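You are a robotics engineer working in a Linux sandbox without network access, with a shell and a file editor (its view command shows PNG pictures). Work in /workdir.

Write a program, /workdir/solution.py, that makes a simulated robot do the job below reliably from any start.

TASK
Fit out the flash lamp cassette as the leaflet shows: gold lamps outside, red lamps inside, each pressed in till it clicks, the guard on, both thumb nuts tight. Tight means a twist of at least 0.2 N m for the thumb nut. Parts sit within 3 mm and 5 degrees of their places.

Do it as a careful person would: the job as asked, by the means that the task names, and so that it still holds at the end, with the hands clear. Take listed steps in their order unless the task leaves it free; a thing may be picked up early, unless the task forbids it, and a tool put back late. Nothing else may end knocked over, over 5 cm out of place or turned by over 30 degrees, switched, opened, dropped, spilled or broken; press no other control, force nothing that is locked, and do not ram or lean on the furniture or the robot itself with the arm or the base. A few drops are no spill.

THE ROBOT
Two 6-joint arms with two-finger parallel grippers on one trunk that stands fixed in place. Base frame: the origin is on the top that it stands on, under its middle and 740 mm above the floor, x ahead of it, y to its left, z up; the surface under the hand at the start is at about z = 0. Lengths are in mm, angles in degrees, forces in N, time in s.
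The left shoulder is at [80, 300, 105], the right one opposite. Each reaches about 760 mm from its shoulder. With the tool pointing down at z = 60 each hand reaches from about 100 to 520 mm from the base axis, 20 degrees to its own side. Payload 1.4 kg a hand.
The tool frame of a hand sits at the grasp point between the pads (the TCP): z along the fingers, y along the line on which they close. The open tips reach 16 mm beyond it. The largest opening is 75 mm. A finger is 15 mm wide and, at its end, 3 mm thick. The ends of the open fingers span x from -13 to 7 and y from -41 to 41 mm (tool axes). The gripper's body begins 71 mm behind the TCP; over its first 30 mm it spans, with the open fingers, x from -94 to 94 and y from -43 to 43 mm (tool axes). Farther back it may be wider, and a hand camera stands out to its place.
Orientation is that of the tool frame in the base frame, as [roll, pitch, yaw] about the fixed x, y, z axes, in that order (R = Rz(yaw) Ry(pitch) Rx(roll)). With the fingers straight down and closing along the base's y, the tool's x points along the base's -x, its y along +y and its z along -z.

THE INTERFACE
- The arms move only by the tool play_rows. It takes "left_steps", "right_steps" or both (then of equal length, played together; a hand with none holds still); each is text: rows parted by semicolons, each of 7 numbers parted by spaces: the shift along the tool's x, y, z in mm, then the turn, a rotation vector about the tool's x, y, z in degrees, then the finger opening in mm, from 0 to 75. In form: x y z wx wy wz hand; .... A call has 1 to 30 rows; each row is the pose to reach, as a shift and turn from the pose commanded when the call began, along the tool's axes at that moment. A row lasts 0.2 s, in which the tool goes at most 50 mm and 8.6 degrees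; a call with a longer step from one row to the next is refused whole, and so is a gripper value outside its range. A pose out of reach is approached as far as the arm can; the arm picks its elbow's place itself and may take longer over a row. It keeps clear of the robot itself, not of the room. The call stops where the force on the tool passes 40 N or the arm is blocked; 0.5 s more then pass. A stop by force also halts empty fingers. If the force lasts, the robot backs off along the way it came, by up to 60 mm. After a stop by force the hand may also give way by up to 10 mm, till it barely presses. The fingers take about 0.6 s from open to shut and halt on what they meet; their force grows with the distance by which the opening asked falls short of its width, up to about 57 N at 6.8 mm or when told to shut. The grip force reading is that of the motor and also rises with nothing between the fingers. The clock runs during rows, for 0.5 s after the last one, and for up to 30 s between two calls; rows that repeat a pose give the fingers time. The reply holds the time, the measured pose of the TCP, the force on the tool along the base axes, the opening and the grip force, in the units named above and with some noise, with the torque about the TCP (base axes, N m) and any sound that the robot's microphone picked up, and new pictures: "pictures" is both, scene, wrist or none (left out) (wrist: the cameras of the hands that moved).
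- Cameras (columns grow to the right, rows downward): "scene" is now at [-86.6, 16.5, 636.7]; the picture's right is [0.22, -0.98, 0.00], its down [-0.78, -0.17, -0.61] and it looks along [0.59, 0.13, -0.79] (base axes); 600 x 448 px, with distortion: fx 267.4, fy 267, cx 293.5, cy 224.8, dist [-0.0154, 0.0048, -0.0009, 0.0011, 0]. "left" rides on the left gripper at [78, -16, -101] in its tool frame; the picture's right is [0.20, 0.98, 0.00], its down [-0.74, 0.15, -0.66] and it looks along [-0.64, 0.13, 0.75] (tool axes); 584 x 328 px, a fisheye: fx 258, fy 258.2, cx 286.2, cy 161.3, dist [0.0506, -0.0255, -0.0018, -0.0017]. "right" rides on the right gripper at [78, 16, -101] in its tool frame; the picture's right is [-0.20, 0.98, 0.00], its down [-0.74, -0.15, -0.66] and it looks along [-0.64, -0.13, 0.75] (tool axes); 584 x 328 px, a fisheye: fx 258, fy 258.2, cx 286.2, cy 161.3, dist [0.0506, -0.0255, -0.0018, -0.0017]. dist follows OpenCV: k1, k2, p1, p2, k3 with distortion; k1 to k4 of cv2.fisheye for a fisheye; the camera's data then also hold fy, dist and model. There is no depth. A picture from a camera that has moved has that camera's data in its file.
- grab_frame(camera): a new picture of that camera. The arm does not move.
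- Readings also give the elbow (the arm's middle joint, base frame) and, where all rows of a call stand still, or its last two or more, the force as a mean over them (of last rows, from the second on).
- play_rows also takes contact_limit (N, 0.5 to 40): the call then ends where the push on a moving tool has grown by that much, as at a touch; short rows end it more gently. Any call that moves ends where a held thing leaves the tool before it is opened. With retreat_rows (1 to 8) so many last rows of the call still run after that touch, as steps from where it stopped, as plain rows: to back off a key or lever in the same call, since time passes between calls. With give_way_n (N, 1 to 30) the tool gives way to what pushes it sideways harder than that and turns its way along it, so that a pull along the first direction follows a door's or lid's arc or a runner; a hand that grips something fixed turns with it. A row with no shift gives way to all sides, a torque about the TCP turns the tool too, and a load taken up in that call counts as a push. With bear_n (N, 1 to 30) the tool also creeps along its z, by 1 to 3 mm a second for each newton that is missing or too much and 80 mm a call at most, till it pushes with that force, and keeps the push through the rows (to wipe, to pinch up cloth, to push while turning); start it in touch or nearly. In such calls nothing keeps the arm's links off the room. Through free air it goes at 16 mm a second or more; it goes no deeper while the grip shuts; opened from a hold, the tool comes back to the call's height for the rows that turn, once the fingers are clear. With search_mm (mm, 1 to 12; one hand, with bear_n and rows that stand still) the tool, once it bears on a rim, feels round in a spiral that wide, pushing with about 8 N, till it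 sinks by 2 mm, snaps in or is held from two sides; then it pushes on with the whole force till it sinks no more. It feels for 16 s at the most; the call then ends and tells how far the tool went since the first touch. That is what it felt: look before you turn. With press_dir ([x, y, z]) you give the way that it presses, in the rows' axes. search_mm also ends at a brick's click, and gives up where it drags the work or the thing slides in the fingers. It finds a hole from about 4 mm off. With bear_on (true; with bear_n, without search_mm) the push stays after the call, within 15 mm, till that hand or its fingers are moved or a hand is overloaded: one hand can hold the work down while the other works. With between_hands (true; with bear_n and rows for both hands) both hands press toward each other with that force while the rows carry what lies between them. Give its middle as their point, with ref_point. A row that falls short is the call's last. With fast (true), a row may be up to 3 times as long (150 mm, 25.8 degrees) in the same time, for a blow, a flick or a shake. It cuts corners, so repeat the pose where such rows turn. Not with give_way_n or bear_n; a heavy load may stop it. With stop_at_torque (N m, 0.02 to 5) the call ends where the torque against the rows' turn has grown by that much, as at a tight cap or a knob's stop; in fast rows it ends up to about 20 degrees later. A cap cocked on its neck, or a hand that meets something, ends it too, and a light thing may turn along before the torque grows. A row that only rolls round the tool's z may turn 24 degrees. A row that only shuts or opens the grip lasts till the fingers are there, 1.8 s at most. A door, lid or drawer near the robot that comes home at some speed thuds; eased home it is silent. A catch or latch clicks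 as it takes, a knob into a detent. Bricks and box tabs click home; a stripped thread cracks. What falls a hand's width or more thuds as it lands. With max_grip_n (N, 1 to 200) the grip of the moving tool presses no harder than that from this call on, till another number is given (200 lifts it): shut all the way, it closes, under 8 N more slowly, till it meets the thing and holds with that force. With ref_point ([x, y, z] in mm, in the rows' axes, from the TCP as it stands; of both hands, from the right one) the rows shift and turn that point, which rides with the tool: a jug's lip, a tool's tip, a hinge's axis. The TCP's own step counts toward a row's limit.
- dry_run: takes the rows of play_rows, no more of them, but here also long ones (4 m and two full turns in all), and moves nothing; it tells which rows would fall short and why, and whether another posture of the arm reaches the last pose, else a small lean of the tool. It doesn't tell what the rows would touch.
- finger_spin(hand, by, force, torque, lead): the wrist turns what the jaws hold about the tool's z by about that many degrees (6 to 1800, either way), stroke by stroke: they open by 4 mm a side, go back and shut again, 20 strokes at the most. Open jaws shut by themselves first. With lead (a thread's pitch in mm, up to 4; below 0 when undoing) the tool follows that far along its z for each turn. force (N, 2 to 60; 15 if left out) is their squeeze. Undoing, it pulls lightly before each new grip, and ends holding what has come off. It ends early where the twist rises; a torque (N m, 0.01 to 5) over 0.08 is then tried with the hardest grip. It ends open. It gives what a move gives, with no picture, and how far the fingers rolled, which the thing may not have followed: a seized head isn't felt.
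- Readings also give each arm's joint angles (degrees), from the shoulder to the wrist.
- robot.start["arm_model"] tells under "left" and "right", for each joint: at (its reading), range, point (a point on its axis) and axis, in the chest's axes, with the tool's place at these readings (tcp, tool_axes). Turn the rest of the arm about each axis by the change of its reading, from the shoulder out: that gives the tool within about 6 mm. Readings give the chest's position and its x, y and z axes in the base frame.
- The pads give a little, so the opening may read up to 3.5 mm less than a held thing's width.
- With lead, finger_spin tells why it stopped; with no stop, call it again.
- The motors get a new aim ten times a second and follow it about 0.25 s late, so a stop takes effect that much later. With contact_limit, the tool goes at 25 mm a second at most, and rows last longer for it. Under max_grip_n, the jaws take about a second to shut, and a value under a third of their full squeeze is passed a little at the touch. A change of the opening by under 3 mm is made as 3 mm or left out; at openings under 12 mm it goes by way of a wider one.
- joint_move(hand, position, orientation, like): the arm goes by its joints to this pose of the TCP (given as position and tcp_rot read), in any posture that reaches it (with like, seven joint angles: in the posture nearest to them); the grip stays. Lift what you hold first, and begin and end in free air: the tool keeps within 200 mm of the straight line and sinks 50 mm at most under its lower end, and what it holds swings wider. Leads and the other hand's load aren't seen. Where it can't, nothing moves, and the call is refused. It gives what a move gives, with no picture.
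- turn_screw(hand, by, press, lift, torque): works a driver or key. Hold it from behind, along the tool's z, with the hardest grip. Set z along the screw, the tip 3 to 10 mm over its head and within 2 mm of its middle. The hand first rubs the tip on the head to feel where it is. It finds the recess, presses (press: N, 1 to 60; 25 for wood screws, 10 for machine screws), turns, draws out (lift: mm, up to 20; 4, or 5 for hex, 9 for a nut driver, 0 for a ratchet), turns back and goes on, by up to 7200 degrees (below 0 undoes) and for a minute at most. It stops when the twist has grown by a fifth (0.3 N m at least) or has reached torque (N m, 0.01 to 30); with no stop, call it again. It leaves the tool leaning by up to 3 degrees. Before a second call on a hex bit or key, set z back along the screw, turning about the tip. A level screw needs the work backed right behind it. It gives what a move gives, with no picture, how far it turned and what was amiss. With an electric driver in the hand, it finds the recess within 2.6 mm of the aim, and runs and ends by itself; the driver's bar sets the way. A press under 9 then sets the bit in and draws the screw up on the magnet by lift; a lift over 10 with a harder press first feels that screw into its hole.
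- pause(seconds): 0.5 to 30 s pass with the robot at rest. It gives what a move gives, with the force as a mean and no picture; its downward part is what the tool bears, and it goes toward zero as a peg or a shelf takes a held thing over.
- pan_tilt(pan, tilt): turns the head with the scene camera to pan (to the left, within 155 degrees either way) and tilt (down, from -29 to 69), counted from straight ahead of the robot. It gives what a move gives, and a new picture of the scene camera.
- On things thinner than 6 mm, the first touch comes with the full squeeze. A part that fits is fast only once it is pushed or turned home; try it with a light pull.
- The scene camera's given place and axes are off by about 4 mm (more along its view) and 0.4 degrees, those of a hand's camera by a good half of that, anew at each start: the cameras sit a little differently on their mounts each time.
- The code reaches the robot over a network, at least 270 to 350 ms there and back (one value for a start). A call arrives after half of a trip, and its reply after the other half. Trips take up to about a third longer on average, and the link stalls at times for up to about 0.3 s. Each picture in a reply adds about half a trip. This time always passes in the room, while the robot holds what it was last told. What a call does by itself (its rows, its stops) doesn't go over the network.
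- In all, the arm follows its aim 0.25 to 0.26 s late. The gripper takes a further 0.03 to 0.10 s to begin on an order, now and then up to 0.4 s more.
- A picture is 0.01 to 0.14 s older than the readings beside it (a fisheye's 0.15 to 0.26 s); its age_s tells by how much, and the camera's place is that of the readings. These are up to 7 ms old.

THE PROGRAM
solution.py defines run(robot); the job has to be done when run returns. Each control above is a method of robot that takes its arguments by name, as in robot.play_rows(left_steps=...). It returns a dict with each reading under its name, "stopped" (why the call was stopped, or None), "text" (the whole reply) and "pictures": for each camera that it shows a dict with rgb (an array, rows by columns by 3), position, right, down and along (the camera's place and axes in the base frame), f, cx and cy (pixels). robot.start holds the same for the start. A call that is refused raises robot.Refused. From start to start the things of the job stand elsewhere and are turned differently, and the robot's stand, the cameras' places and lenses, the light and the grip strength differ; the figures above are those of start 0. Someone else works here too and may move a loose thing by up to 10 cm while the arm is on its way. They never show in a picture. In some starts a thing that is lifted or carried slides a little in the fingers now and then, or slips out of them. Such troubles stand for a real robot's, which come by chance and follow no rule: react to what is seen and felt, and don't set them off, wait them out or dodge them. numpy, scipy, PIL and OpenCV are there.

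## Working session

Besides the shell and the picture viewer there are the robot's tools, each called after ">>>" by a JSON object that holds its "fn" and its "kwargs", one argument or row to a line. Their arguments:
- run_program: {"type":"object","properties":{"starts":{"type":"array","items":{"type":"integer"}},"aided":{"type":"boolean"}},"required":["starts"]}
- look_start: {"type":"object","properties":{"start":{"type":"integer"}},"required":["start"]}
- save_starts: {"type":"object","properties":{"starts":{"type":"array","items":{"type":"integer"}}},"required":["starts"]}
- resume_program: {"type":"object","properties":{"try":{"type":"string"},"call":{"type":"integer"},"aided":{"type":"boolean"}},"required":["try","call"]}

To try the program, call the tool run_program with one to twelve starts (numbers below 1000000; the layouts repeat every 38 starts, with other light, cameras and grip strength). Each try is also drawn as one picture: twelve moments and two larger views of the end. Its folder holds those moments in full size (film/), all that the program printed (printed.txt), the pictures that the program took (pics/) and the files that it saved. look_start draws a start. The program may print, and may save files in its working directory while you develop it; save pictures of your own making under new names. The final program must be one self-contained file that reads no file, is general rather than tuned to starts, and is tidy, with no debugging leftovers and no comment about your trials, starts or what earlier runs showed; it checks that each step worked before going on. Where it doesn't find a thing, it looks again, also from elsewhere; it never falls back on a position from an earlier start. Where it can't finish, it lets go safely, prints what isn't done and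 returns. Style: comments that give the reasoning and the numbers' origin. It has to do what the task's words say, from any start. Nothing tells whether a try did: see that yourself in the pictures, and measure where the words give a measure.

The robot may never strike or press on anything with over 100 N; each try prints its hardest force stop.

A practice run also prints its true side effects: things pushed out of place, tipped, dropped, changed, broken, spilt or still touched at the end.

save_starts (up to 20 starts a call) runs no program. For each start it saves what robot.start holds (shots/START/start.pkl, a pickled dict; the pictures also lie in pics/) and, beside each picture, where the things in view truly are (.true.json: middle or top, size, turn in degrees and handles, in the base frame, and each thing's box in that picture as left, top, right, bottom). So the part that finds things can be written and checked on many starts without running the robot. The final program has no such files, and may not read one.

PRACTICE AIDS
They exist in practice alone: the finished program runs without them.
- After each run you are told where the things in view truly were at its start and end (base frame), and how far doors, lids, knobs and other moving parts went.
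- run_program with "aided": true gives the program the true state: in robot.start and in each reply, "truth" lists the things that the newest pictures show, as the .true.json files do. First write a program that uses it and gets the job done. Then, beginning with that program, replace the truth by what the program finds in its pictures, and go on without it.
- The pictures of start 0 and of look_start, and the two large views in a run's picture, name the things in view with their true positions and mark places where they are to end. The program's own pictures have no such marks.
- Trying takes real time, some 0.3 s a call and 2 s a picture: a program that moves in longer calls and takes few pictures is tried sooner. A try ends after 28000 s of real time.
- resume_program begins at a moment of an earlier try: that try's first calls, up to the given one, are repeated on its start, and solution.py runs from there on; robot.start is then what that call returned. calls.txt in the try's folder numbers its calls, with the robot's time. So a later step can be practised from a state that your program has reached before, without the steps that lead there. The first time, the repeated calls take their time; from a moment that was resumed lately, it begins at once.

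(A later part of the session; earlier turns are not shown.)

```bash
cd /workdir && cat src/k_job.py
```

```text
# ---------------------------------------------------------------- the job

class Job:
    CARRY = 85      # height of a carried part: just over the cassette, so that it cannot fall far
    SINK = 4        # a command this far beyond a touch pushes with 1 to 2 N (the arm gives 2.5 mm per N)

    def __init__(self, robot):
        self.robot, self.estimate = robot, Filter()
        self.mishaps = Trouble, robot.Refused, ValueError       # the last is a sum that has no answer
        self.arms = [Arm(robot, side, self.estimate) for side in ("left", "right")]
        self.bench = Bench(self.estimate, self.arms)
        self.planner, self.cassette = Planner(self.bench, self.arms), self.bench.cassette
        self.parts = [SORTS[kind](self.estimate, kind, self.bench, place) for kind, place in STEPS]

    # ---- moving

    def travel(self, arm, tool, **options):
        arm.swing(self.planner.route(arm, arm.angles_for(tool)), **options)

    def cruise(self, arm, outward=55):
        """Draw an arm in and turn it outward: out of the other's way and the scene camera's view."""
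        goal = arm.cruise + arm.linkage.senses * [outward * np.sign(arm.linkage.foot[1]), 0, 0, 0, 0, 0]
        if np.abs(goal - arm.angles).max() > 5:
            arm.swing(self.planner.route(arm, goal))

    def make_way(self, worker=None):
        for arm in self.arms:
            if arm is not worker:
                self.cruise(arm)

    def rise(self, arm):
        """Draw back out of touch, then go up to where the arm can travel. A part comes out of the
        cassette only straight up."""
        draw = raised if arm.load and self.bench.on_cassette(arm.load.at()) else backed
        steps = np.linspace(0, Planner.HOVER, 6)
        arm.slide(draw(arm.at(), steps[arm.room(draw(arm.at(), steps)) > 0].max(initial=0)))
        lowest = carry(arm.at(), self.planner.carried(arm))[:, 2].min()
        arm.slide(self.planner.near(arm, raised(arm.at(), max(self.CARRY - 10 - lowest, 0))), 1.0)

    # ---- looking

    def scenery(self):
        return [self.cassette] + [part for part in self.parts if part.holder]

    def look_at(self, arm, tool, back):
        """Take a picture of where the TCP would be at a pose, and tell whether the arm could."""
        lookout = self.planner.lookout(arm, tool, back)
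        if lookout is not None:
            self.make_way(arm)
            self.travel(arm, lookout, opening=75, look=True, may_stop=True)
        return lookout is not None

    def see(self, arm, things, least=0.5):
        """Fit things near their estimated poses in the hand's picture, and give those of which
        the `least` share of the outline fitted. Only they are learned from."""
        view, good = arm.picture(), things
        while good:
            fit = fit_outlines(self.estimate, view, good, things + self.scenery())
            if min(fit.shares.values()) >= least:
                self.estimate.x, self.estimate.cov = fit.x, fit.cov
                break
            good = [thing for thing in good if fit.shares[thing] >= least]
        keep(self, arm, view, things, 'see')  # DEV
        return good

    def search_view(self, arm, piece):
        """The hand's picture, rid of what might be mistaken for a piece or merge with it."""
        view = arm.picture()
        for thing in self.scenery() if piece is not self.cassette else ():
            frame = inverse(view.camera(self.estimate.x)) @ thing.at()
            if not piece.askew:
                view.erase(thing.shape, frame)
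            elif thing.kind == piece.kind:
                view.hide(thing.shape, frame)
        return view

    def best_shape(self, view, piece, hint):
        """The shape in which a piece fits a picture best, and that fit. Upright is tried first,
        and it takes a close fit and a clear lead to overrule that."""
        best = None
        for shape in piece.shapes:
            piece.shape = shape
            fit = fit_outlines(self.estimate, view, [piece], self.scenery(), hint)
            if best is None or (fit.shares[piece] > 0.8 and fit.votes[piece] > best[1].votes[piece] + 2):
                best = shape, fit
        log('find', piece.kind, '%.2f' % best[1].shares[piece], 'shape', piece.shapes.index(best[0]), best[1].votes[piece])  # DEV
        return best

    def find(self, arm, piece, guesses=0, least=0.6):
        """Search the hand's picture for a piece within 12 cm of its last place, and fit it.
        While the arm's errors are unknown, search under several guesses of them."""
        view, last, hints = self.search_view(arm, piece), piece.at(), []
        low, high = last[:2, 3] - 120, last[:2, 3] + 120
        anywhere = piece is self.cassette or piece.askew
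        heights, count = ((8, 25, 42), 4) if piece.askew else ([0], 2)
        for camera, height in itertools.product(map(view.camera, self.estimate.guesses(guesses)), heights):
            for score, frame in search(view, camera, piece.pattern, piece.level + height, low, high, count):
                if score > piece.least_score and (anywhere or not self.bench.on_cassette(frame)):
                    hints.append((score, inverse(camera) @ piece.alike(frame)))
        hints.sort(key=lambda hint: -hint[0])
        log('hints', piece.pattern, ' '.join('%.2f' % h[0] for h in hints[:4]))  # DEV
        best = None
        for _, hint in hints[:4 * count]:
            shape, fit = self.best_shape(view, piece, hint)
            worth = fit.shares[piece] - apart(piece.at(fit.x), last) / 400      # of like parts, the nearest
            if fit.shares[piece] >= least and (best is None or worth > best[0]):
                best = worth, shape, fit.x, fit.cov
        if best:
            _, piece.shape, self.estimate.x, self.estimate.cov = best
            mark(view, piece, self.scenery())  # DEV
        keep(self, arm, view, [piece], 'find')  # DEV
        return bool(best)

    def find_part(self, arm, part, fallen):
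        """Find a part on the table. A fallen one may also lie on the cassette or lean on it."""
        def found(askew, least):
            part.expect(last, askew)
            part.doubt(MOVED)
            return self.find(arm, part, least=least)

        last = part.at()
        if fallen:
            self.see(arm, self.cassette.marks())    # tells where in the picture the fitted parts are
            if found(True, 0.7) and self.bench.at_cassette(part):
                log('  askew', carry(part.at(), part.pins).ravel())  # DEV
                return True
        return found(False, 0.6)

    def take_stock(self, picture):
        """Note from a picture of the scene camera what is where."""
        axes = np.array([picture["right"], picture["down"], picture["along"]]).T
        camera = pose(picture["position"], Rotation.from_matrix(axes).as_matrix())
        view = View(picture, lambda state: camera, None)
        self.bench.chart(view, camera)
        score, frame = search(view, camera, self.cassette.pattern, 0, (120, -400), (600, 450))[0]
        log('stock: cassette %.2f' % score, frame[:2, 3], 'leaflet %.2f' % self.bench.leaflet_score, self.bench.leaflet[:2, 3])  # DEV
        if self.cassette.frame is None:
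            self.cassette.put(frame, SEEN_FROM_AFAR)
        elif score > 0.7 and length(gap(self.cassette.at(), self.cassette.alike(frame)) / SEEN_FROM_AFAR.clip(3)) > 3:
            self.cassette.put(self.cassette.alike(frame), SEEN_FROM_AFAR)
        kinds = [part.kind for part in self.parts if not part.done]
        self.bench.take_in([sighting for kind in sorted(set(kinds))
                            for sighting in self.bench.sight(view, camera, kind, kinds.count(kind) + 1)])
        log('  ', ' '.join('%s %.2f %d,%d' % (kind, score, *frame[:2, 3]) for kind, score, frame in sorted(self.bench.loose, key=lambda s: s.kind)))  # DEV

    def surveys(self):
        """Take stock again and again: ahead, then to either side with that side's arm turned away."""
        pan, tilt = self.robot.start["head pan, tilt"]
        self.bench.seen[:] = False
        for aside in (0, 35, -35):
            for arm in self.arms:
                self.cruise(arm, 105 if aside * arm.linkage.foot[1] > 0 else 55)
            self.take_stock(self.robot.pan_tilt(pan=pan + aside, tilt=tilt)["pictures"]["scene"])
            yield

    def looks(self, part):
        """Sightings of such a part, from one look after another, ever more thorough."""
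        kind = part.kind
        for _ in self.surveys():
            yield [sighting for sighting in self.bench.loose if sighting.kind == kind]
        # Only a hand's camera can see behind the cassette and the arms' columns.
        for spot in self.bench.unseen_spots():
            arm = min(self.arms, key=lambda arm: length(spot - arm.linkage.foot))
            if self.look_at(arm, hand_pose(spot, heading(spot - arm.linkage.foot), 10), 140):
                part.expect(pose(spot))
                view = self.search_view(arm, part)
                log('spot', spot)  # DEV
                keep(self, arm, view, [], 'sweep')  # DEV
                yield self.bench.sight(view, view.camera(self.estimate.x), kind, 2, spot[:2] - 200, spot[:2] + 200)

    def calibrate(self, arm):
        """Learn an arm's errors from three unlike views of the cassette that bear each other out.
        Tell whether it got them."""
        self.make_way(arm)
        before, fitted = (self.estimate.x.copy(), self.estimate.cov.copy()), 0
        for aside, pitch, height, back in 2 * ((0, 10, 200, 140), (-50, 5, 150, 120), (50, 5, 130, 110),
                                               (20, 15, 230, 180), (-20, 0, 170, 110)):
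            middle = self.cassette.at()[:3, 3]
            yaw = heading(middle - arm.linkage.foot) + aside
            tool = hand_pose(middle + turn(Z * yaw) @ (-back, 0, height), yaw, pitch)
            self.travel(arm, self.planner.near(arm, tool), settle=True, look=True, may_stop=True)
            # A true fit of the bare cassette takes in some 0.9 of its outline, one that is
            # half a slot off 0.65 at the most.
            if fitted and self.see(arm, [self.cassette], least=0.66):
                fitted += 1
            else:
                self.estimate.x, self.estimate.cov = (part.copy() for part in before)
                note_op('restore', before)  # DEV
                fitted = int(self.find(arm, self.cassette, guesses=15, least=0.7))
            if fitted == 3:
                return True
        self.estimate.x, self.estimate.cov = before
        return False

    def prepare(self):
        self.take_stock(self.robot.start["pictures"]["scene"])
        for arm in self.arms:
            self.see(arm, arm.fingers)      # tells how the camera sits on its mount
        for arm in self.arms:
            if not (self.calibrate(arm) or any(self.calibrate(arm) for _ in self.surveys())):
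                raise Trouble(f"the {arm.side} hand's camera does not make out the cassette")
            log('offsets', self.estimate.x[arm.offsets], 'stand', self.estimate.x[arm.stand], 'mount', self.estimate.x[arm.mount])  # DEV

    # ---- picking up and laying down

    def fetch(self, part):
        """Find a part of this one's kind and pick it up. Gives the plan for it."""
        def effort(sighting):
            part.expect(sighting.frame)
            return min(self.planner.plan(part, relay=False).cost, 4) - 4 * sighting.score

        if part.kind in self.bench.left:
            frame, fallen = self.bench.left[part.kind]
            part.expect(frame)
            if plan := self.pick(part, fallen):
                del self.bench.left[part.kind]
                return plan
        tried = []
        for sightings in self.looks(part):
            for sighting in sorted(sightings, key=effort):
                if all(apart(sighting.frame, frame) > 20 for frame in tried):
                    tried.append(sighting.frame)
                    part.expect(sighting.frame)
                    if plan := self.pick(part):
                        return plan
        raise Trouble(f"no {part.name} was found within reach")

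    def pick(self, part, fallen=False):
        """Look at a sighted part from close by and grip it. Gives None if it is not to be had."""
        plan = self.planner.plan(part)
        for _ in range(5):
            if plan is NO_PLAN:
                break
            arm, back = plan.arm, 130 if fallen else 90
            if not (self.look_at(arm, plan.source @ plan.grip, back) and self.find_part(arm, part, fallen)):
                break
            arm.stay(opening=part.opening)      # the controller judges poses by the fingers as they are
            plan = self.planner.allowed_plan(part, arm)
            logplan(part, plan)  # DEV
            if plan.arm is arm:
                if self.grip(part, plan):
                    return plan
                self.planner.shun(plan)
                self.rise(arm)
        return None

    def grip(self, part, plan):
        """Close in on a part that has just been found, and tell whether it is in the jaws."""
        arm = plan.arm
        part.put(plan.source, (SEEN_FROM_AFAR + part.askew * ASKEW).clip(0, 3))
        if plan.home:
            part.place = inverse(self.cassette.at()) @ plan.target
        self.travel(arm, backed(plan.source @ plan.grip, Planner.HOVER), opening=part.opening, settle=True, look=True)
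        if not self.see(arm, [part]):
            return False
        depth = 10 if part.askew else self.SINK     # off the table, its height is known less well
        arm.slide(raised(part.at() @ plan.grip, -depth), speed=0.25, settle=True, free=False)
        arm.stay(opening=0, look=True)
        # A part that sits cocked in the jaws reads too wide. On the cassette, they may have caught something fixed.
        if not -2.5 < arm.width - part.width < 1.3 or (part.askew and self.held_fast(arm, part)):
            arm.stay(opening=part.opening)
            return False
        self.bench.loose = self.bench.others(part)
        if not part.askew:
            # One camera tells depth poorly. So the part is measured in the jaws while it still lies
            # on the table, on which the fingers rest too, unless they are found well above it.
            log('  tips at %.1f' % arm.tips_height())  # DEV
            if arm.tips_height() < 3.5:
                self.estimate.learn(arm.tips_height, 0.3)
            part.put(part.on_table(arm.at() @ inverse(plan.grip)), part.shove)
            self.see(arm, [part], least=0.4)
        part.put(inverse(arm.at()) @ part.at(), part.play, arm, pivot=plan.grip[:3, 3] * (1, 1, 0))
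        arm.load, arm.plan, part.overturned = part, plan, False
        return True

    @staticmethod
    def held_fast(arm, part):
        """Whether the part in the jaws withstands a light pull: 3 to 4 N, too little to tip the cassette."""
        if part.kind == "guard":
            return False    # nothing holds it till the nuts are on, but its weight would feel so
        touch, height = arm.read, arm.read[2, 3]
        arm.slide(raised(arm.at(), 10), settle=True, free=False)
        log('pull rise %.1f' % (arm.read[2, 3] - height))  # DEV
        if arm.read[2, 3] - height > 4:
            return False
        arm.play([touch] * 3, free=False)
        return True

    def let_go(self, arm, part):
        arm.load = None
        arm.stay(opening=part.opening)
        self.rise(arm)

    def lay_down(self, part, arm, tool):
        """Lay a held part on the table, with the tool at this pose."""
        self.travel(arm, self.planner.near(arm, raised(tool, self.CARRY - part.level)))
        self.travel(arm, backed(tool, Planner.HOVER))
        arm.slide(raised(tool, -self.SINK), speed=0.25, free=False)
        part.leave()
        self.let_go(arm, part)

    # ---- fitting

    def watch(self, arm, part):
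        """Measure a part at the fingers against the cassette. Either may have shifted since the last look."""
        marks = self.cassette.marks()
        part.doubt(part.play)
        self.cassette.doubt([0.2, 0.2, 0, 0, 0, 0.05])
        good = self.see(arm, marks + [part], least=0.45)
        if not set(marks) & set(good):
            self.cassette.doubt(MOVED)
            if not self.find(arm, self.cassette):
                raise Trouble("the cassette is not where it was")
        if part not in good:
            part.doubt(part.slip)
            if not self.see(arm, [part], least=0.4):
                if not arm.load:
                    part.leave(fallen=True)
                raise Trouble(f"the {part.name} is not where it should be")

    def hold_over(self, part, arm, offset):
        """Move a held part to an offset from its seat, and give how far its pins then are from their aims."""
        arm.slide(pose(offset) @ part.seat() @ inverse(part.local()), settle=True, look=True)
        self.watch(arm, part)
        log('over', offset, part.off_seat().ravel(), 'in hand', gap(inverse(self.dev_grip), part.local()))  # DEV
        return carry(part.at(), part.pins) - carry(pose(offset) @ part.seat(), part.pins)

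    def lead_in(self, part, arm):
        """Steer a held part over its seat and let it down into the clips or onto the studs."""
        over = raised(part.seat(), self.CARRY - part.place[2, 3]) @ inverse(part.local())
        self.travel(arm, self.planner.near(arm, over), look=True)
        self.watch(arm, part)
        # What error is left lies along the line of sight, so further tries are aimed off along it.
        for nearer in (0, 2, -2, 4):
            aside = nearer * unit(arm.at()[:3, 0] * (1, 1, 0))
            self.hold_over(part, arm, aside + (part.rim + 12) * Z)
            for _ in range(4):
                if length(self.hold_over(part, arm, aside + (part.rim + 4) * Z)[:, :2]).max() < 0.8:
                    break
            for step in part.way_in:
                arm.slide(pose(aside) @ part.seat() @ step @ inverse(part.local()), speed=0.25, settle=True, free=False)
            touch = arm.command
            arm.push(touch, 0, 4, look=True)    # enough to bring both its ends down
            part.doubt(part.slip * (0, 0, 0, 0.3, 0.3, 0))      # this may tilt it in the jaws
            self.watch(arm, part)
            log('over', aside - 2 * Z, part.off_seat().ravel(), 'in hand', gap(inverse(self.dev_grip), part.local()))  # DEV
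            height = part.off_seat()[:, 2].max()
            arm.push(touch, 4, 0)
            if arm.clicks or height < part.entered:
                return
        raise Trouble(f"the {part.name} stays up on the rim of its place")

    def click_in(self, lamp, arm):
        """Press harder and harder until the clips are heard to take the lamp."""
        touch, force = arm.command, 0
        for harder in range(9, 37, 3):
            if arm.clicks:
                break
            if arm.push(touch, force, harder, may_stop=True)["stopped"]:
                force = 0       # a stop unwinds the arm
                break
            force = harder
        arm.push(touch, force, 0)       # or the hand would dive as the fingers open
        log('clicked', arm.clicks, 'at', force)  # DEV
        if not arm.clicks and not self.held_fast(arm, lamp):
            lamp.overturned = True      # the clips take it only the right way up
            raise Trouble(f"the {lamp.name} has not clicked in")

    def screw_down(self, nut, plan):
        """Turn a nut on its stud clockwise, stroke by stroke, until it is tight."""
        def tool(angle):
            return about(nut.seat()[:3, 3], -Z * angle) @ nut.seat() @ grip

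        def arc(start, end):
            return [arm.aim(tool(angle)) for angle in np.linspace(start, end, int(abs(end - start) / 20) + 2)[1:]]

        arm, loose_grip = plan.arm, raised(plan.grip, -1.5)     # the tips stay 4.5 mm over the guard
        grip = raised(inverse(nut.local()), -self.SINK) if arm.load else loose_grip     # a light push starts the thread
        frictions, twists, probes = [], [0], 0
        for _ in range(int(3600 / plan.sweep)):     # the thread has a little over six turns
            angle, tight = 0, False
            while angle < plan.sweep - 5 and not tight:
                if probes:
                    angle += 5
                    arm.play([arm.command] + [arm.aim(tool(angle))] * 3, opening=0, free=False)
                    twists.append(arm.twist() - np.median(frictions or 0.1))
                    log('probe', angle, 'twist %.2f' % twists[-1])  # DEV
                    tight = min(twists[-2:]) > 0.3      # 0.2 is asked for, and a reading is good to 0.05
                    probes = 5 if twists[-1] > 0.1 else probes - 1
                elif arm.arrive([arm.command] + arc(angle, plan.sweep), opening=0, free=False,
                                fast=True, stop_at_torque=0.15, may_stop=True)["stopped"]:
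                    angle, probes = (heading(tool(0)[:3, 1]) - heading(arm.at()[:3, 1]) + 20) % 360 - 20, 5
                else:
                    angle = plan.sweep
                    frictions.append(arm.twist())
                    log('friction %.2f' % frictions[-1])  # DEV
                if abs(arm.width - nut.width) > 2.5:
                    raise Trouble("the thumb nut is not between the fingers")
            # It may only have been spinning on top of the stud, and would fall off if let go.
            if arm.load and not self.held_fast(arm, nut):
                raise Trouble("the thumb nut has not caught the thread")
            arm.load, grip = None, loose_grip
            nut.put(nut.place, [0.3, 0.3, 4, 0, 0, 0], self.cassette)
            if tight:
                arm.stay(opening=nut.opening, look=True)
            else:
                arm.arrive([arm.command] + arc(angle, 0), opening=nut.opening, fast=True, settle=True, look=True)
            seen = nut in self.see(arm, self.cassette.marks() + [nut])
            log('nut at %.1f' % nut.local()[2, 3], seen)  # DEV
            if tight and seen and nut.local()[2, 3] > nut.down + 3:
                raise Trouble("the thumb nut binds before it is down on the guard")
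            if tight:
                return
        raise Trouble("the thumb nut turns without getting tight")

    def go_back_to(self, nut, plan):
        """Bring the open fingers down round a nut that is on its stud already."""
        arm = plan.arm
        self.travel(arm, raised(nut.seat() @ plan.grip, Planner.HOVER), opening=nut.opening, settle=True, look=True)
        self.watch(arm, nut)
        arm.slide(nut.seat() @ plan.grip, settle=True)

    def seat(self, part, plan):
        arm, place = plan.arm, part.place
        self.dev_grip = plan.grip  # DEV
        arm.clicks = 0
        if arm.load:
            self.lead_in(part, arm)
        else:
            self.go_back_to(part, plan)
        if part.kind == "nut":
            self.screw_down(part, plan)
            place = raised(place, part.down - place[2, 3])
        elif part.kind == "guard":
            self.cassette.guard = part
        else:
            self.click_in(part, arm)
        part.put(place, [0.7, 0.7, 0.2, 0.1, 0.1, 0.3], self.cassette)
        part.done = True
        self.let_go(arm, part)

    def fit(self, part):
        """Fit one part, by way of the table if it lies amiss or no single grip will do.
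        After a mishap, begin anew."""
        plan, patience = None, 20
        while patience > 0:
            patience -= 1
            try:
                self.back_out(part)
                if part.done:
                    return
                if part.holder is not self.cassette:
                    plan = None
                    plan = self.fetch(part)
                    self.rise(plan.arm)
                if plan.home:
                    return self.seat(part, plan)
                self.lay_down(part, plan.arm, plan.target @ plan.grip)
            except self.mishaps as trouble:
                print(f"Trying again: {trouble}.")
                log('TROUBLE', trouble)  # DEV
                if plan:
                    self.planner.shun(plan)
                else:
                    self.planner.shunned.clear()
                    patience -= 4       # the whole table may have been searched in vain
        raise Trouble(f"the {part.name} could not be fitted")

    def back_out(self, part):
        """Get the hands clear. If one of them still holds the part, it lays it on the table."""
        for arm in self.arms:
            if arm.load and not self.held_fast(arm, part):
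                self.rise(arm)
                self.lay_down(part, arm, self.planner.set_down(arm))
            elif arm.load or arm.tips_height() < self.CARRY - 20:
                self.let_go(arm, part)


def run(robot):
    robot = Rec(robot)  # DEV
    job = Job(robot)
    part = job.parts[0]
    try:
        job.prepare()
        for part in job.parts:
            job.fit(part)
            log('DONE', part.name)  # DEV
        print("The cassette is fitted out.")
    except job.mishaps as trouble:
        print(f"Stopped: {trouble}. Not fitted: {', '.join(part.name for part in job.parts if not part.done)}.")
        log('STOPPED', trouble)  # DEV
    try:
        job.back_out(part)
        job.make_way()
    except job.mishaps as trouble:
        print(f"The hands could not be drawn back: {trouble}.")
```

```bash
cd /workdir && cat src/f_arm.py src/g_motion.py src/d_linkage.py
```

```text
# ---------------------------------------------------------------- an arm

# The hand cameras' usual places in the tool's axes: shift and rotation vector.
MOUNTS = {"left": (78.27, -16.11, -100.57, -34.34, -27.97, 74.70),
          "right": (78.04, 16.29, -100.92, -29.51, -36.26, 96.82)}
SLACK = np.array([0.6, 0.6, 0.6, 0.15, 0.15, 0.15])     # what the error model leaves unexplained


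class ArmErrors:
    """Where an arm's tool and camera truly are, given its readings."""

    def __init__(self, start, side, estimate):
        self.side, self.estimate, self.linkage = side, estimate, Linkage(start, side)
        self.offsets = estimate.add([3, 3, 3, 4, 3, 3])
        self.sag = estimate.add([0, 0.04, 0.05, 0.3, 0.3, 0], [0, 0.05, 0.05, 0.45, 0.45, 0])   # degrees per N m
        self.lash = estimate.add([0.06], -0.1)      # the base joint's link trails its motor
        self.stand = estimate.add([8, 4, 3, 0.6, 0.8, 0])
        self.mount = estimate.add([2, 2, 2, 0.25, 0.25, 0.25])
        self.slack = estimate.add(SLACK)
        self.fingers = [Thing(estimate, "finger", FINGERS[end]) for end in ENDS]
        self.angles, self.table = None, TABLE_RGB

    def note(self, reply, command=None):
        """Take a reply's readings. The command tells which way the base joint is being drawn."""
        self.read = pose(reply[self.side + "_position"],
                         Rotation.from_euler("xyz", reply[self.side + "_tcp_rot"], degrees=True).as_matrix())
        self.width = reply[self.side + "_gripper_width"]
        angles = self.linkage.solve(self.read)
        lag = 0 if command is None else self.linkage.solve(command)[0] - angles[0]
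        self.pull = np.clip(np.nan_to_num(lag) / 0.15, -1, 1)
        if self.angles is not None:
            keep = np.exp(-length(angles - self.angles) / 60)
            self.estimate.loosen(self.slack, SLACK * np.sqrt(1 - keep ** 2), keep)
        self.angles, self.torques = angles, self.linkage.weight_torques(angles)
        for end, finger in zip(ENDS, self.fingers):
            finger.put(pose(Y * end * self.width / 2), np.zeros(6), self)

    def _stand(self, x):
        return pose(self.linkage.foot) @ nudge(x[..., self.stand]) @ pose(-self.linkage.foot)

    def _joint_errors(self, x, torques):
        return x[..., self.offsets] + x[..., self.sag] * torques + x[..., self.lash] * self.pull * np.eye(6)[0]

    def at(self, x=None, angles=None):
        """The tool's true pose now, or roughly what it would be at other joint readings."""
        x = self.estimate.x if x is None else x
        angles = self.angles if angles is None else angles
        tool = self.linkage.forward(angles + self._joint_errors(x, self.torques))
        return self._stand(x) @ tool @ nudge(x[..., self.slack])

    def foot(self):
        """Where the arm's column truly stands."""
        return self.linkage.foot + self.estimate.x[self.stand][:3]

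    def tips_height(self, x=None):
        return carry(self.at(x), finger_tips(self.width))[..., 2].min(-1)

    def camera(self, x):
        return self.at(x) @ nudge(MOUNTS[self.side]) @ nudge(x[..., self.mount])

    def view(self, picture):
        x = self.estimate.x
        into_camera = inverse(self.camera(x))
        view = View(picture, self.camera, x, [(f.shape, into_camera @ f.at()) for f in self.fingers], self.table)
        self.table = view.table
        self.estimate.loosen(self.slack, SLACK / 4)
        return view


class Arm(ArmErrors):
    """Moves one arm to true poses."""

    ROW_MM, ROW_DEGREES, MOST_ROWS = 45.0, 8.0, 30      # a little inside play_rows' limits
    STIFFNESS = np.array([1.4, 1.4, 1.4, 0.17, 0.17, 0.17])     # N m per degree, from force and joint readings

    def __init__(self, robot, side, estimate):
        super().__init__(robot.start, side, estimate)
        self.robot, self.opening = robot, 75.0
        self.note(robot.start)
        self.command, self.reply = self.read, robot.start
        self.load, self.plan, self.clicks = None, None, 0
        # The hand's corners in the tool's axes: those of the gripper's body and of the camera's case.
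        self.body = np.concatenate([grid((-94, -45, 5), (-43, 43), [-71]),
                                    carry(nudge(MOUNTS[side]), grid((-21, 21), (-21, 21), (-23, 0)))])
        # Joint angles from which the base can turn freely, high over all that lies on the table.
        self.cruise = self.linkage.solve(hand_pose(self.linkage.foot + (300, 0, 135), 0, 10))

    def angles_for(self, tool):
        """The joint readings at which the tool truly is at this pose."""
        x = self.estimate.x
        angles = self.linkage.solve(inverse(self._stand(x)) @ tool)
        if np.isnan(angles).any():
            raise Trouble(f"a pose is out of the {self.side} arm's reach")
        angles -= x[self.offsets] + x[self.sag] * self.linkage.weight_torques(angles)
        keep = np.exp(-length(angles - self.angles) / 60)
        finer = self.linkage.solve(self.linkage.forward(angles) @ inverse(nudge(keep * x[self.slack])))
        return np.where(np.isnan(finer).any(), angles, finer)

    def aim(self, tool):
        """The read pose to command for a true pose."""
        return self.linkage.forward(self.angles_for(tool))

    def postures(self, tools):
        """The true and, roughly, the read joint angles at these poses. Both count where room is
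        short: the controller's limits go by the readings, while stops and bodies do not."""
        x = self.estimate.x
        angles = self.linkage.solve(inverse(self._stand(x)) @ tools)
        return np.array([angles, angles - x[self.offsets]])

    def room(self, tools):
        return self.linkage.room(self.postures(tools)).min(0)

    def own_room(self, tools, opening):
        true, read = self.linkage.own_room(self.postures(tools), opening)
        return np.minimum(true + 10, read)      # the controller keeps at least that much to spare

    def _rows(self, poses):
        rows = gap(self.command, np.array(poses))
        for before, turned in zip(rows[:, 3:], rows[1:, 3:]):
            if length(turned - before) > 180:       # past half a turn, it has to go on growing
                turned -= 360 * unit(turned)
        return {self.side + "_steps": "; ".join(
            " ".join(f"{value:.2f}" for value in (*row, self.opening)) for row in rows)}

    def first_short(self, poses):
        """The number of the first read pose that the controller would not reach, or None."""
        short = re.search(r"fall short: row (\d+)", self.robot.dry_run(**self._rows(poses))["text"])
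        return short and int(short[1]) - 1

    def play(self, poses, opening=None, look=False, free=True, may_stop=False, **options):
        """Play read poses as rows, and give the last reply.

        Rows count from the commanded pose, which is not reported. While the tool is `free`,
        we take that pose to lie most of the way to the reading: then the next move also undoes
        most of this one's lag. In touch, that would only make it push harder each time."""
        self.opening = self.opening if opening is None else opening
        for first in range(0, len(poses), self.MOST_ROWS):
            part = poses[first:first + self.MOST_ROWS]
            last = first + self.MOST_ROWS >= len(poses)
            self.reply = self.robot.play_rows(
                pictures="wrist" if look and last else "none", **self._rows(part), **options)
            self.note(self.reply, part[-1])
            lag = gap(self.read, part[-1])
            short = "out of reach" in self.reply["text"] and (length(lag[:3]) > 10 or length(lag[3:]) > 4)
            mishap = self.reply["stopped"] or (free and short and "short of its goal")
            trust = 0.0 if mishap else 0.3 if last and free else 1.0
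            self.command = self.read @ nudge(trust * lag)
            self.clicks += "snap" in str(self.reply.get("heard"))
            trace(self, len(part), options)  # DEV
            if mishap:
                break
        if self.load and (self.width < self.load.width - 4 or "left the tool" in (self.reply["stopped"] or "")):
            part, self.load = self.load, None
            part.leave(fallen=True)
            raise Trouble(f"the {part.name} has slipped out of the fingers")
        if mishap and not may_stop:
            raise Trouble(f"the {self.side} arm was {mishap}")
        return self.reply

    def rows_along(self, poses, speed):
        """Rows that follow a finely given path, as fast as allowed, easing in and out."""
        steps = gap(poses[:-1], poses[1:])
        cost = np.cumsum(np.maximum(length(steps[:, :3]) / self.ROW_MM, length(steps[:, 3:]) / self.ROW_DEGREES))
        pace = np.r_[0.5, np.ones(int(cost[-1] / speed)), 0.5]
        marks = np.cumsum(pace) / pace.sum() * cost[-1]
        places = np.interp(marks, np.r_[0, cost], np.arange(len(poses)))
        before = np.minimum(places.astype(int), len(steps) - 1)
        return list(poses[before] @ nudge(steps[before] * (places - before)[:, None]))

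    def arrive(self, rows, settle=False, **options):
        """Play rows and come to rest. Friction holds the joints up to half a degree short.
        To `settle`, a fading shake lets them creep to the command, to about 0.5 mm at the tool."""
        shake = 0.6 * np.linspace(1, 0.15, 8) * np.resize([1, -1], 8)
        shaken = self.linkage.forward(self.linkage.solve(rows[-1]) + np.outer(shake, [1, 1, -1, 1, 1, 1]))
        return self.play(rows + list(shaken) * settle + [rows[-1]] * 2, **options)

    def slide(self, tool, speed=0.5, **options):
        """Go in a straight line."""
        steps = np.linspace(0, 1, 12)[:, None] * gap(self.command, self.aim(tool))
        return self.arrive(self.rows_along(self.command @ nudge(steps), speed), **options)

    def joint_path(self, postures):
        postures = [self.angles, *postures]
        return np.concatenate([np.linspace(a, b, 25) for a, b in zip(postures, postures[1:])])

    def swing(self, postures, **options):
        """Go by the joints through the postures."""
        poses = self.linkage.forward(self.joint_path(postures))
        poses[0] = self.command
        return self.arrive(self.rows_along(poses, 1.0), **options)

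    def stay(self, rows=3, **options):
        return self.play([self.command] * rows, free=False, **options)

    def push(self, touch, start, end, **options):
        """Go from one downward force to another. `touch` is the command that barely touches.

        Each joint is a spring, so each is wound by its share of the force. A command that only went
        deeper would bend the soft wrist and pry sideways; this one also unwinds to a known pose."""
        angles = self.linkage.solve(touch)
        points, axes = self.linkage.joint_lines(angles)
        levers = (np.cross(touch[:3, 3] - points, -Z) * axes).sum(1) / 1000
        forces = np.linspace(start, end, int(abs(end - start) / 4) + 2)[1:]
        rows = self.linkage.forward(angles + np.outer(forces, levers / self.STIFFNESS))
        return self.arrive(list(rows), free=False, **options)

    def twist(self):
        """The torque in N m against a clockwise turn. It is taken about the tool's z, where the
        roll joint alone bears it: the other joints' friction would swamp it."""
        return -float(np.array(self.reply[self.side + "_torque"]) @ self.read[:3, 2])

    def picture(self):
        """The hand camera's view, from the last reply if that has one."""
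        pictures = self.reply.get("pictures") or {}
        if self.side not in pictures:
            pictures = self.robot.grab_frame(camera=self.side)["pictures"]
        return self.view(pictures[self.side])


# ---------------------------------------------------------------- an arm's geometry

class Linkage:
    """One arm as robot.start["arm_model"] gives it: base turn, three parallel pitch joints,
    wrist yaw and roll. (The model's third joint is locked.)"""

    JOINTS = [0, 1, 3, 4, 5, 6]
    SQUARE = np.array([0.0, 0, 90, 0, 90, 0])    # upper arm upright, all beyond it level
    # The controller keeps the hand off the arm's own foot and upper arm. To 5 mm, dry_run answers
    # as if it kept these balls off two slim boxes (half sizes). A ball is the tool's x, y, z and
    # a radius; on a finger, y counts from the inner face.
    HAND_BALLS = np.array([(88, -20, -138, 46), (71, -19, -119, 51), (-67, -4, -69, 85), (-43, 15, -163, 46)])
    FINGER_BALLS = np.array([(-3, 3, -22, 45), (-8, 14, -69, 48)])
    FOOT_BOX, UPPER_BOX = (8, 80, 57), (18, 5, 137)

    def __init__(self, start, side):
        model, chest = start["arm_model"][side], np.array(start["chest position"], float)
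        self.limits, self.at, self.points, axes = (
            np.array(model[key], float)[self.JOINTS] for key in ("range", "at", "point", "axis"))
        self.limits[2, 0] = 28      # the elbow is straight at 14 degrees and hard to steer near that
        self.points, self.axes = self.points + chest, unit(axes)
        self.tool = pose(model["tcp"] + chest, Rotation.from_matrix(np.array(model["tool_axes"]).T).as_matrix())
        # Restate the model in the square posture, where all axes lie along the base frame's.
        points, axes = self.joint_lines(self.SQUARE)
        tool = self.forward(self.SQUARE)
        self.at, self.points, self.axes = self.SQUARE, points, axes.round()
        self.tool = pose(tool[:3, 3], tool[:3, :3].round())
        self.senses = self.axes.sum(1)      # the two arms count some of their joints in opposite ways
        self.foot = points[0] * (1, 1, 0)
        self.points[:5, 1], self.points[4:, 2] = self.foot[1], points[3, 2]
        self.points[5], self.points[2, 0] = self.points[4], points[1, 0]
        self.shoulder, self.upper, self.fore, self.link = np.diff(
            [self.foot, *self.points[1:5]], axis=0)[:, ::2]
        self.hand = (self.tool[:3, 3] - self.points[4]) @ self.tool[:3, :3]

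    def _motions(self, angles):
        motions = [np.eye(4)]
        for point, axis, angle in zip(self.points, self.axes, np.moveaxis(angles - self.at, -1, 0)):
            motions.append(motions[-1] @ about(point, np.multiply.outer(angle, axis)))
        return motions

    def forward(self, angles):
        return self._motions(angles)[-1] @ self.tool

    def joint_lines(self, angles):
        motions = np.array(self._motions(angles)[:6])
        return (carry(motions, self.points[:, None])[:, 0],
                (motions[:, :3, :3] @ self.axes[..., None])[..., 0])

    def solve(self, tool):
        """Joint angles for tool poses, elbow up; not numbers where out of reach."""
        axes = tool[..., :3, :3]
        wrist = tool[..., :3, 3] - axes @ self.hand - self.foot
        out = unit(wrist * (1, 1, 0))
        fingers = axes[..., 2]
        swing = np.arcsin(np.clip((fingers * np.cross(Z, out)).sum(-1), -1, 1))
        dip = np.arctan2(-fingers[..., 2], (fingers * out).sum(-1))
        ahead = length(wrist[..., :2]) - self.link[0] * np.cos(dip) - self.shoulder[0]
        above = wrist[..., 2] + self.link[0] * np.sin(dip) - self.shoulder[1]
        span, upper, fore = np.hypot(ahead, above), length(self.upper), length(self.fore)
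        with np.errstate(invalid="ignore"):
            shoulder = np.arctan2(ahead, above) - np.arccos((upper ** 2 + span ** 2 - fore ** 2) / (2 * upper * span))
            elbow = np.arccos((span ** 2 - upper ** 2 - fore ** 2) / (2 * upper * fore))
        elbow = elbow + np.arctan2(self.fore[1], self.fore[0]) - np.pi / 2
        back = out * np.sin(dip)[..., None] + np.multiply.outer(np.cos(dip), Z)
        roll = np.arctan2((axes[..., 1] * back).sum(-1), -(axes[..., 0] * back).sum(-1))
        angles = np.stack([np.radians(heading(out)), shoulder, elbow, dip - shoulder - elbow, swing, roll], -1)
        return self.SQUARE + np.degrees(angles) * self.senses

    def room(self, angles):
        """Degrees left to the nearest joint limit."""
        return np.nan_to_num(np.minimum(angles - self.limits[:, 0], self.limits[:, 1] - angles).min(-1), nan=-99)

    def own_room(self, angles, opening):
        """Millimetres left between the hand and the arm's own foot and upper arm."""
        finger = self.FINGER_BALLS + (0, opening / 2, 0, 0)
        balls = np.concatenate([self.HAND_BALLS * (1, np.sign(self.foot[1]), 1, 1), finger, finger * (1, -1, 1, 1)])
        motions = self._motions(angles)
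        centres = carry(motions[-1] @ self.tool, balls[:, :3])
        beyond = [np.abs(centres - self.foot) - self.FOOT_BOX,
                  np.abs(carry(inverse(motions[2]), centres) - self.points[1:3].mean(0)) - self.UPPER_BOX]
        return (length(np.maximum(beyond, 0)).min(0) - balls[:, 3]).min(-1)

    def weight_torques(self, angles):
        """Rough torque of the links' weight about each joint in N m, to which the sag is proportional."""
        points, axes = self.joint_lines(angles)
        hand = carry(self.forward(angles), np.array([[-25, 0, -80]]))[0]
        masses = [(1, 1.4, points[1:3].mean(0)), (2, 1.0, points[2:4].mean(0)),
                  (3, 0.45, points[3:5].mean(0)), (4, 0.4, points[5]), (5, 0.75, hand)]
        return sum(np.where(np.arange(6) <= joint, (np.cross(at - points, -Z) * axes).sum(1), 0) * kg * 0.0098
                   for joint, kg, at in masses)
```

```bash
cd /workdir && cat src/i_bench.py && cat dev/b.sh && cat dev/sm.py && cat dev/km.py && ls dev
```

```text
# ---------------------------------------------------------------- the bench

Sighting = namedtuple("Sighting", "kind score frame")


class Bench:
    """What stands and lies on the table, as far as the pictures have told."""

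    LOW, HIGH = np.array([0, -680]), np.array([720, 740])   # all that the arms can reach ahead
    CELL = 5

    def __init__(self, estimate, arms):
        self.cassette, self.arms = Cassette(estimate, "cassette"), arms
        self.leaflet, self.leaflet_score = None, 0.0
        self.loose = []
        self.left = {}      # by kind, where a part has left the fingers and whether it fell
        xs, ys = (np.arange(low, high, self.CELL) for low, high in zip(self.LOW, self.HIGH))
        self.cells = grid(xs, ys, [10]).reshape(len(xs), len(ys), 3)
        self.seen = np.zeros((len(xs), len(ys)), bool)
        self.bare = ~self.seen      # what has never been in a picture passes as bare

    def on_cassette(self, frame):
        return self.cassette.distance(frame[:3, 3]) < 0

    def at_cassette(self, part):
        """Whether a part may be resting on the cassette."""
        return self.cassette.distance(carry(part.on_table(part.at()), part.corners())).min() < -part.overlap

    def sight(self, view, camera, kind, count, low=LOW, high=HIGH):
        """The parts of one kind that a picture shows on the table."""
        sort = SORTS[kind]
        found = search(view, camera, kind, sort.level, low, high, count)
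        return [Sighting(kind, score, frame) for score, frame in found
                if score > sort.least_score and not self.on_cassette(frame)]

    def take_in(self, sightings):
        """Replace the list of loose parts. An older sighting stays on it while its place is merely hidden."""
        def hidden(old):
            return (not self.bare[length(self.cells[..., :2] - old.frame[:2, 3]) < self.CELL].any()
                    and all(new.kind != old.kind or apart(new.frame, old.frame) > 40 for new in sightings))

        self.loose = sightings + [old._replace(score=0.9 * old.score) for old in self.loose if hidden(old)]

    def chart(self, view, camera):
        """Note the leaflet's place, and where the table is bare."""
        score, frame = search(view, camera, "leaflet", 0, (480, -450), (720, 450), step=4)[0]
        if score > self.leaflet_score:
            self.leaflet, self.leaflet_score = frame, score
        table = cv2.blur(view.plan_view(camera, self.cells[:, 0, 0], self.cells[0, :, 1], 0, "table"), (3, 3))
        self.bare = np.where(np.abs(table) > 0.1, table > 0, self.bare)
        self.seen |= table > 0.3

    def unseen_spots(self):
        """Spots about 11 cm apart over the table, those first round which the least has been seen bare."""
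        unseen = ~self.seen & (self.clearance(self.cells) > 9)
        spots = np.s_[26:-22:22, 33:-22:22]
        shares = cv2.blur(unseen.astype(np.float32), (23, 23))
        return self.cells[spots].reshape(-1, 3)[np.argsort(-shares[spots].ravel())]

    def clearance(self, points):
        """How far points are from the table and all that stands on it."""
        distances = [points[..., 2], self.cassette.distance(points)]
        # The head's pole and the arms' columns.
        distances += [length((points - foot)[..., :2]) - 48 for foot in [0, *(arm.foot() for arm in self.arms)]]
        # The leaflet is 420 mm wide and 265 high, and leans back by 28 degrees or more.
        across, front, up = np.moveaxis((points - self.leaflet[:3, 3]) @ self.leaflet[:3, :3], -1, 0)
        distances.append(np.maximum.reduce([np.abs(across) - 220, 0.88 * front + 0.47 * up - 5, up - 265]))
        return np.minimum.reduce(distances)

    def others(self, part):
        """The sightings of all loose parts but this one."""
        return [other for other in self.loose if other.kind != part.kind or apart(other.frame, part.at()) > 25]

    def loose_clearance(self, points, but):
        """How far points are from the loose parts, leaving out the one in hand."""
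        distance = np.full(points.shape[:-1], np.inf)
        for kind, _, frame in self.others(but):
            distance = np.minimum(distance, outside(points, frame, SORTS[kind].extent))
        return distance

    def free_spots(self, part):
        """Poses at which a part can lie with room for the fingers all round it."""
        bare = self.bare | (part.distance(self.cells) < 22)     # 22 takes in its shadow
        bare &= (self.loose_clearance(self.cells, part) > 0) & (self.clearance(self.cells) > 9)
        room = cv2.distanceTransform(bare.astype(np.uint8), cv2.DIST_L2, 3) * self.CELL
        yaws = [0] if part.kind == "nut" else range(0, 180, 15)
        x, y, yaw = grid(range(140, 500, 20), range(-400, 520, 20), yaws).T
        spots = pose(np.column_stack([x, y, np.full_like(x, part.level)]), turn(np.outer(yaw, Z)))
        outline = grid(*[np.linspace(-half, half, int(half / 10) + 2) for half in part.extent[:2]], [0])
        rows, columns = np.moveaxis((carry(spots, outline)[..., :2] - self.LOW) / self.CELL, -1, 0)
        return spots[map_coordinates(room, [rows, columns], order=0).min(1) >= 20]
# dev build: bash dev/b.sh [RUN to replay]
cd /workdir; (cat src/[a-y]_*.py dev/devtools.py; echo "REPLAY='$(ls -d /workdir/runs/${1:-001}* | head -1)/rec.pkl'") > solution.py
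# summary of tries: python3 dev/sm.py 022
import glob,re,sys,numpy as np
for d in sorted(glob.glob('/workdir/runs/%s*'%sys.argv[1]),key=lambda d:(d.split('_')[0],int(d.split('start')[-1]))):
    L=open(d+'/log.txt').read().split('\n'); out=[]; tips=[]; sh=[]
    for i,l in enumerate(L):
        if l.startswith('PLAN'): w=l.split(); out.append('\n   %s%s%s'%(w[1][:2],w[2][0].upper(),'>' if w[3]=='RELAY' else '') if 0 else '%s%s%s(%s)'%(w[1][:2],w[2][0].upper(),'>' if w[3]=='RELAY' else '',w[5]))
        elif l.startswith('  tips'): tips.append(float(l.split()[-1]))
        elif l.startswith('over') and re.match(r'over \[ *\S+ +\S+ +-',l):
            v=[float(a) for a in re.findall(r'\[([^\]]*)\]',l)[1].split()]; out.append('z'+'/'.join('%.0f'%a for a in v[2::3]))
        elif l.startswith('clicked'): w=l.split(); out.append('c%s@%s'%(w[1],w[3]))
        elif l.startswith('  refused'): out.append('x')
        elif l.startswith('TROUBLE'): out.append('!!['+l[8:]+']@%d'%i)
        elif l.startswith('STOPPED'): out.append(l)
        elif l.startswith('DONE'):
            if 'nut' in l: out.append('t'+[m for m in L[:i] if m.startswith('probe')][-1].split()[-1])
            out.append('|')
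    print(d.split('/')[-1],'tips %.1f..%.1f'%(min(tips or [0]),max(tips or [0])),' '.join(out))
import sys,cv2
sys.path.insert(0,'/workdir/dev')
from mont import mont
idx=eval(sys.argv[2]); cols=int(sys.argv[3]) if len(sys.argv)>3 else 3; sc=float(sys.argv[4]) if len(sys.argv)>4 else .5
import glob
d=sorted(glob.glob('/workdir/runs/'+sys.argv[1]+'*'))[0]
mont([i for i in (cv2.imread(d+'/k%03d.jpg'%i) for i in idx) if i is not None],'/workdir/v/a.png',cols,sc)
arm0.py
b.sh
ba.py
ba2.py
cas0.py
devtools.py
draw.py
e1.py
e2.py
e3.py
e4.py
edge0.py
fake.py
fake2.py
final.sh
fitdims.py
kin.py
kin2.py
km.py
lib.py
mont.py
ops.py
p1.py
replay.py
rp.py
sm.py
sub.py
t1.py
t10.py
t11.py
t12.py
t13.py
t14.py
t15.py
t16.py
t17.py
t18.py
t19.py
t2.py
t20.py
t21.py
t22.py
t23.py
t24.py
t25.py
t26.py
t27.py
t28.py
t29.py
t3.py
t30.py
t31.py
t32.py
t33.py
t34.py
t35.py
t36.py
t37.py
t38.py
t4.py
t40.py
t41.py
t42.py
t43.py
t44.py
t45.py
t46.py
t47.py
t48.py
t49.py
t5.py
t50.py
t51.py
t52.py
t53.py
t54.py
t55.py
t56.py
t57.py
t58.py
t59.py
t6.py
t60.py
t61.py
t62.py
t63.py
t64.py
t65.py
t66.py
t67.py
t68.py
t69.py
t7.py
t70.py
t71.py
t72.py
t73.py
t74.py
t75.py
t76.py
t8.py
t80.py
t81.py
t82.py
t9.py
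vis0.py
x1.py
x10.py
x11.py
x12.py
x13.py
x2.py
x3.py
x4.py
x5.py
x6.py
x7.py
x8.py
x9.py
x_common.py
xb.sh
```

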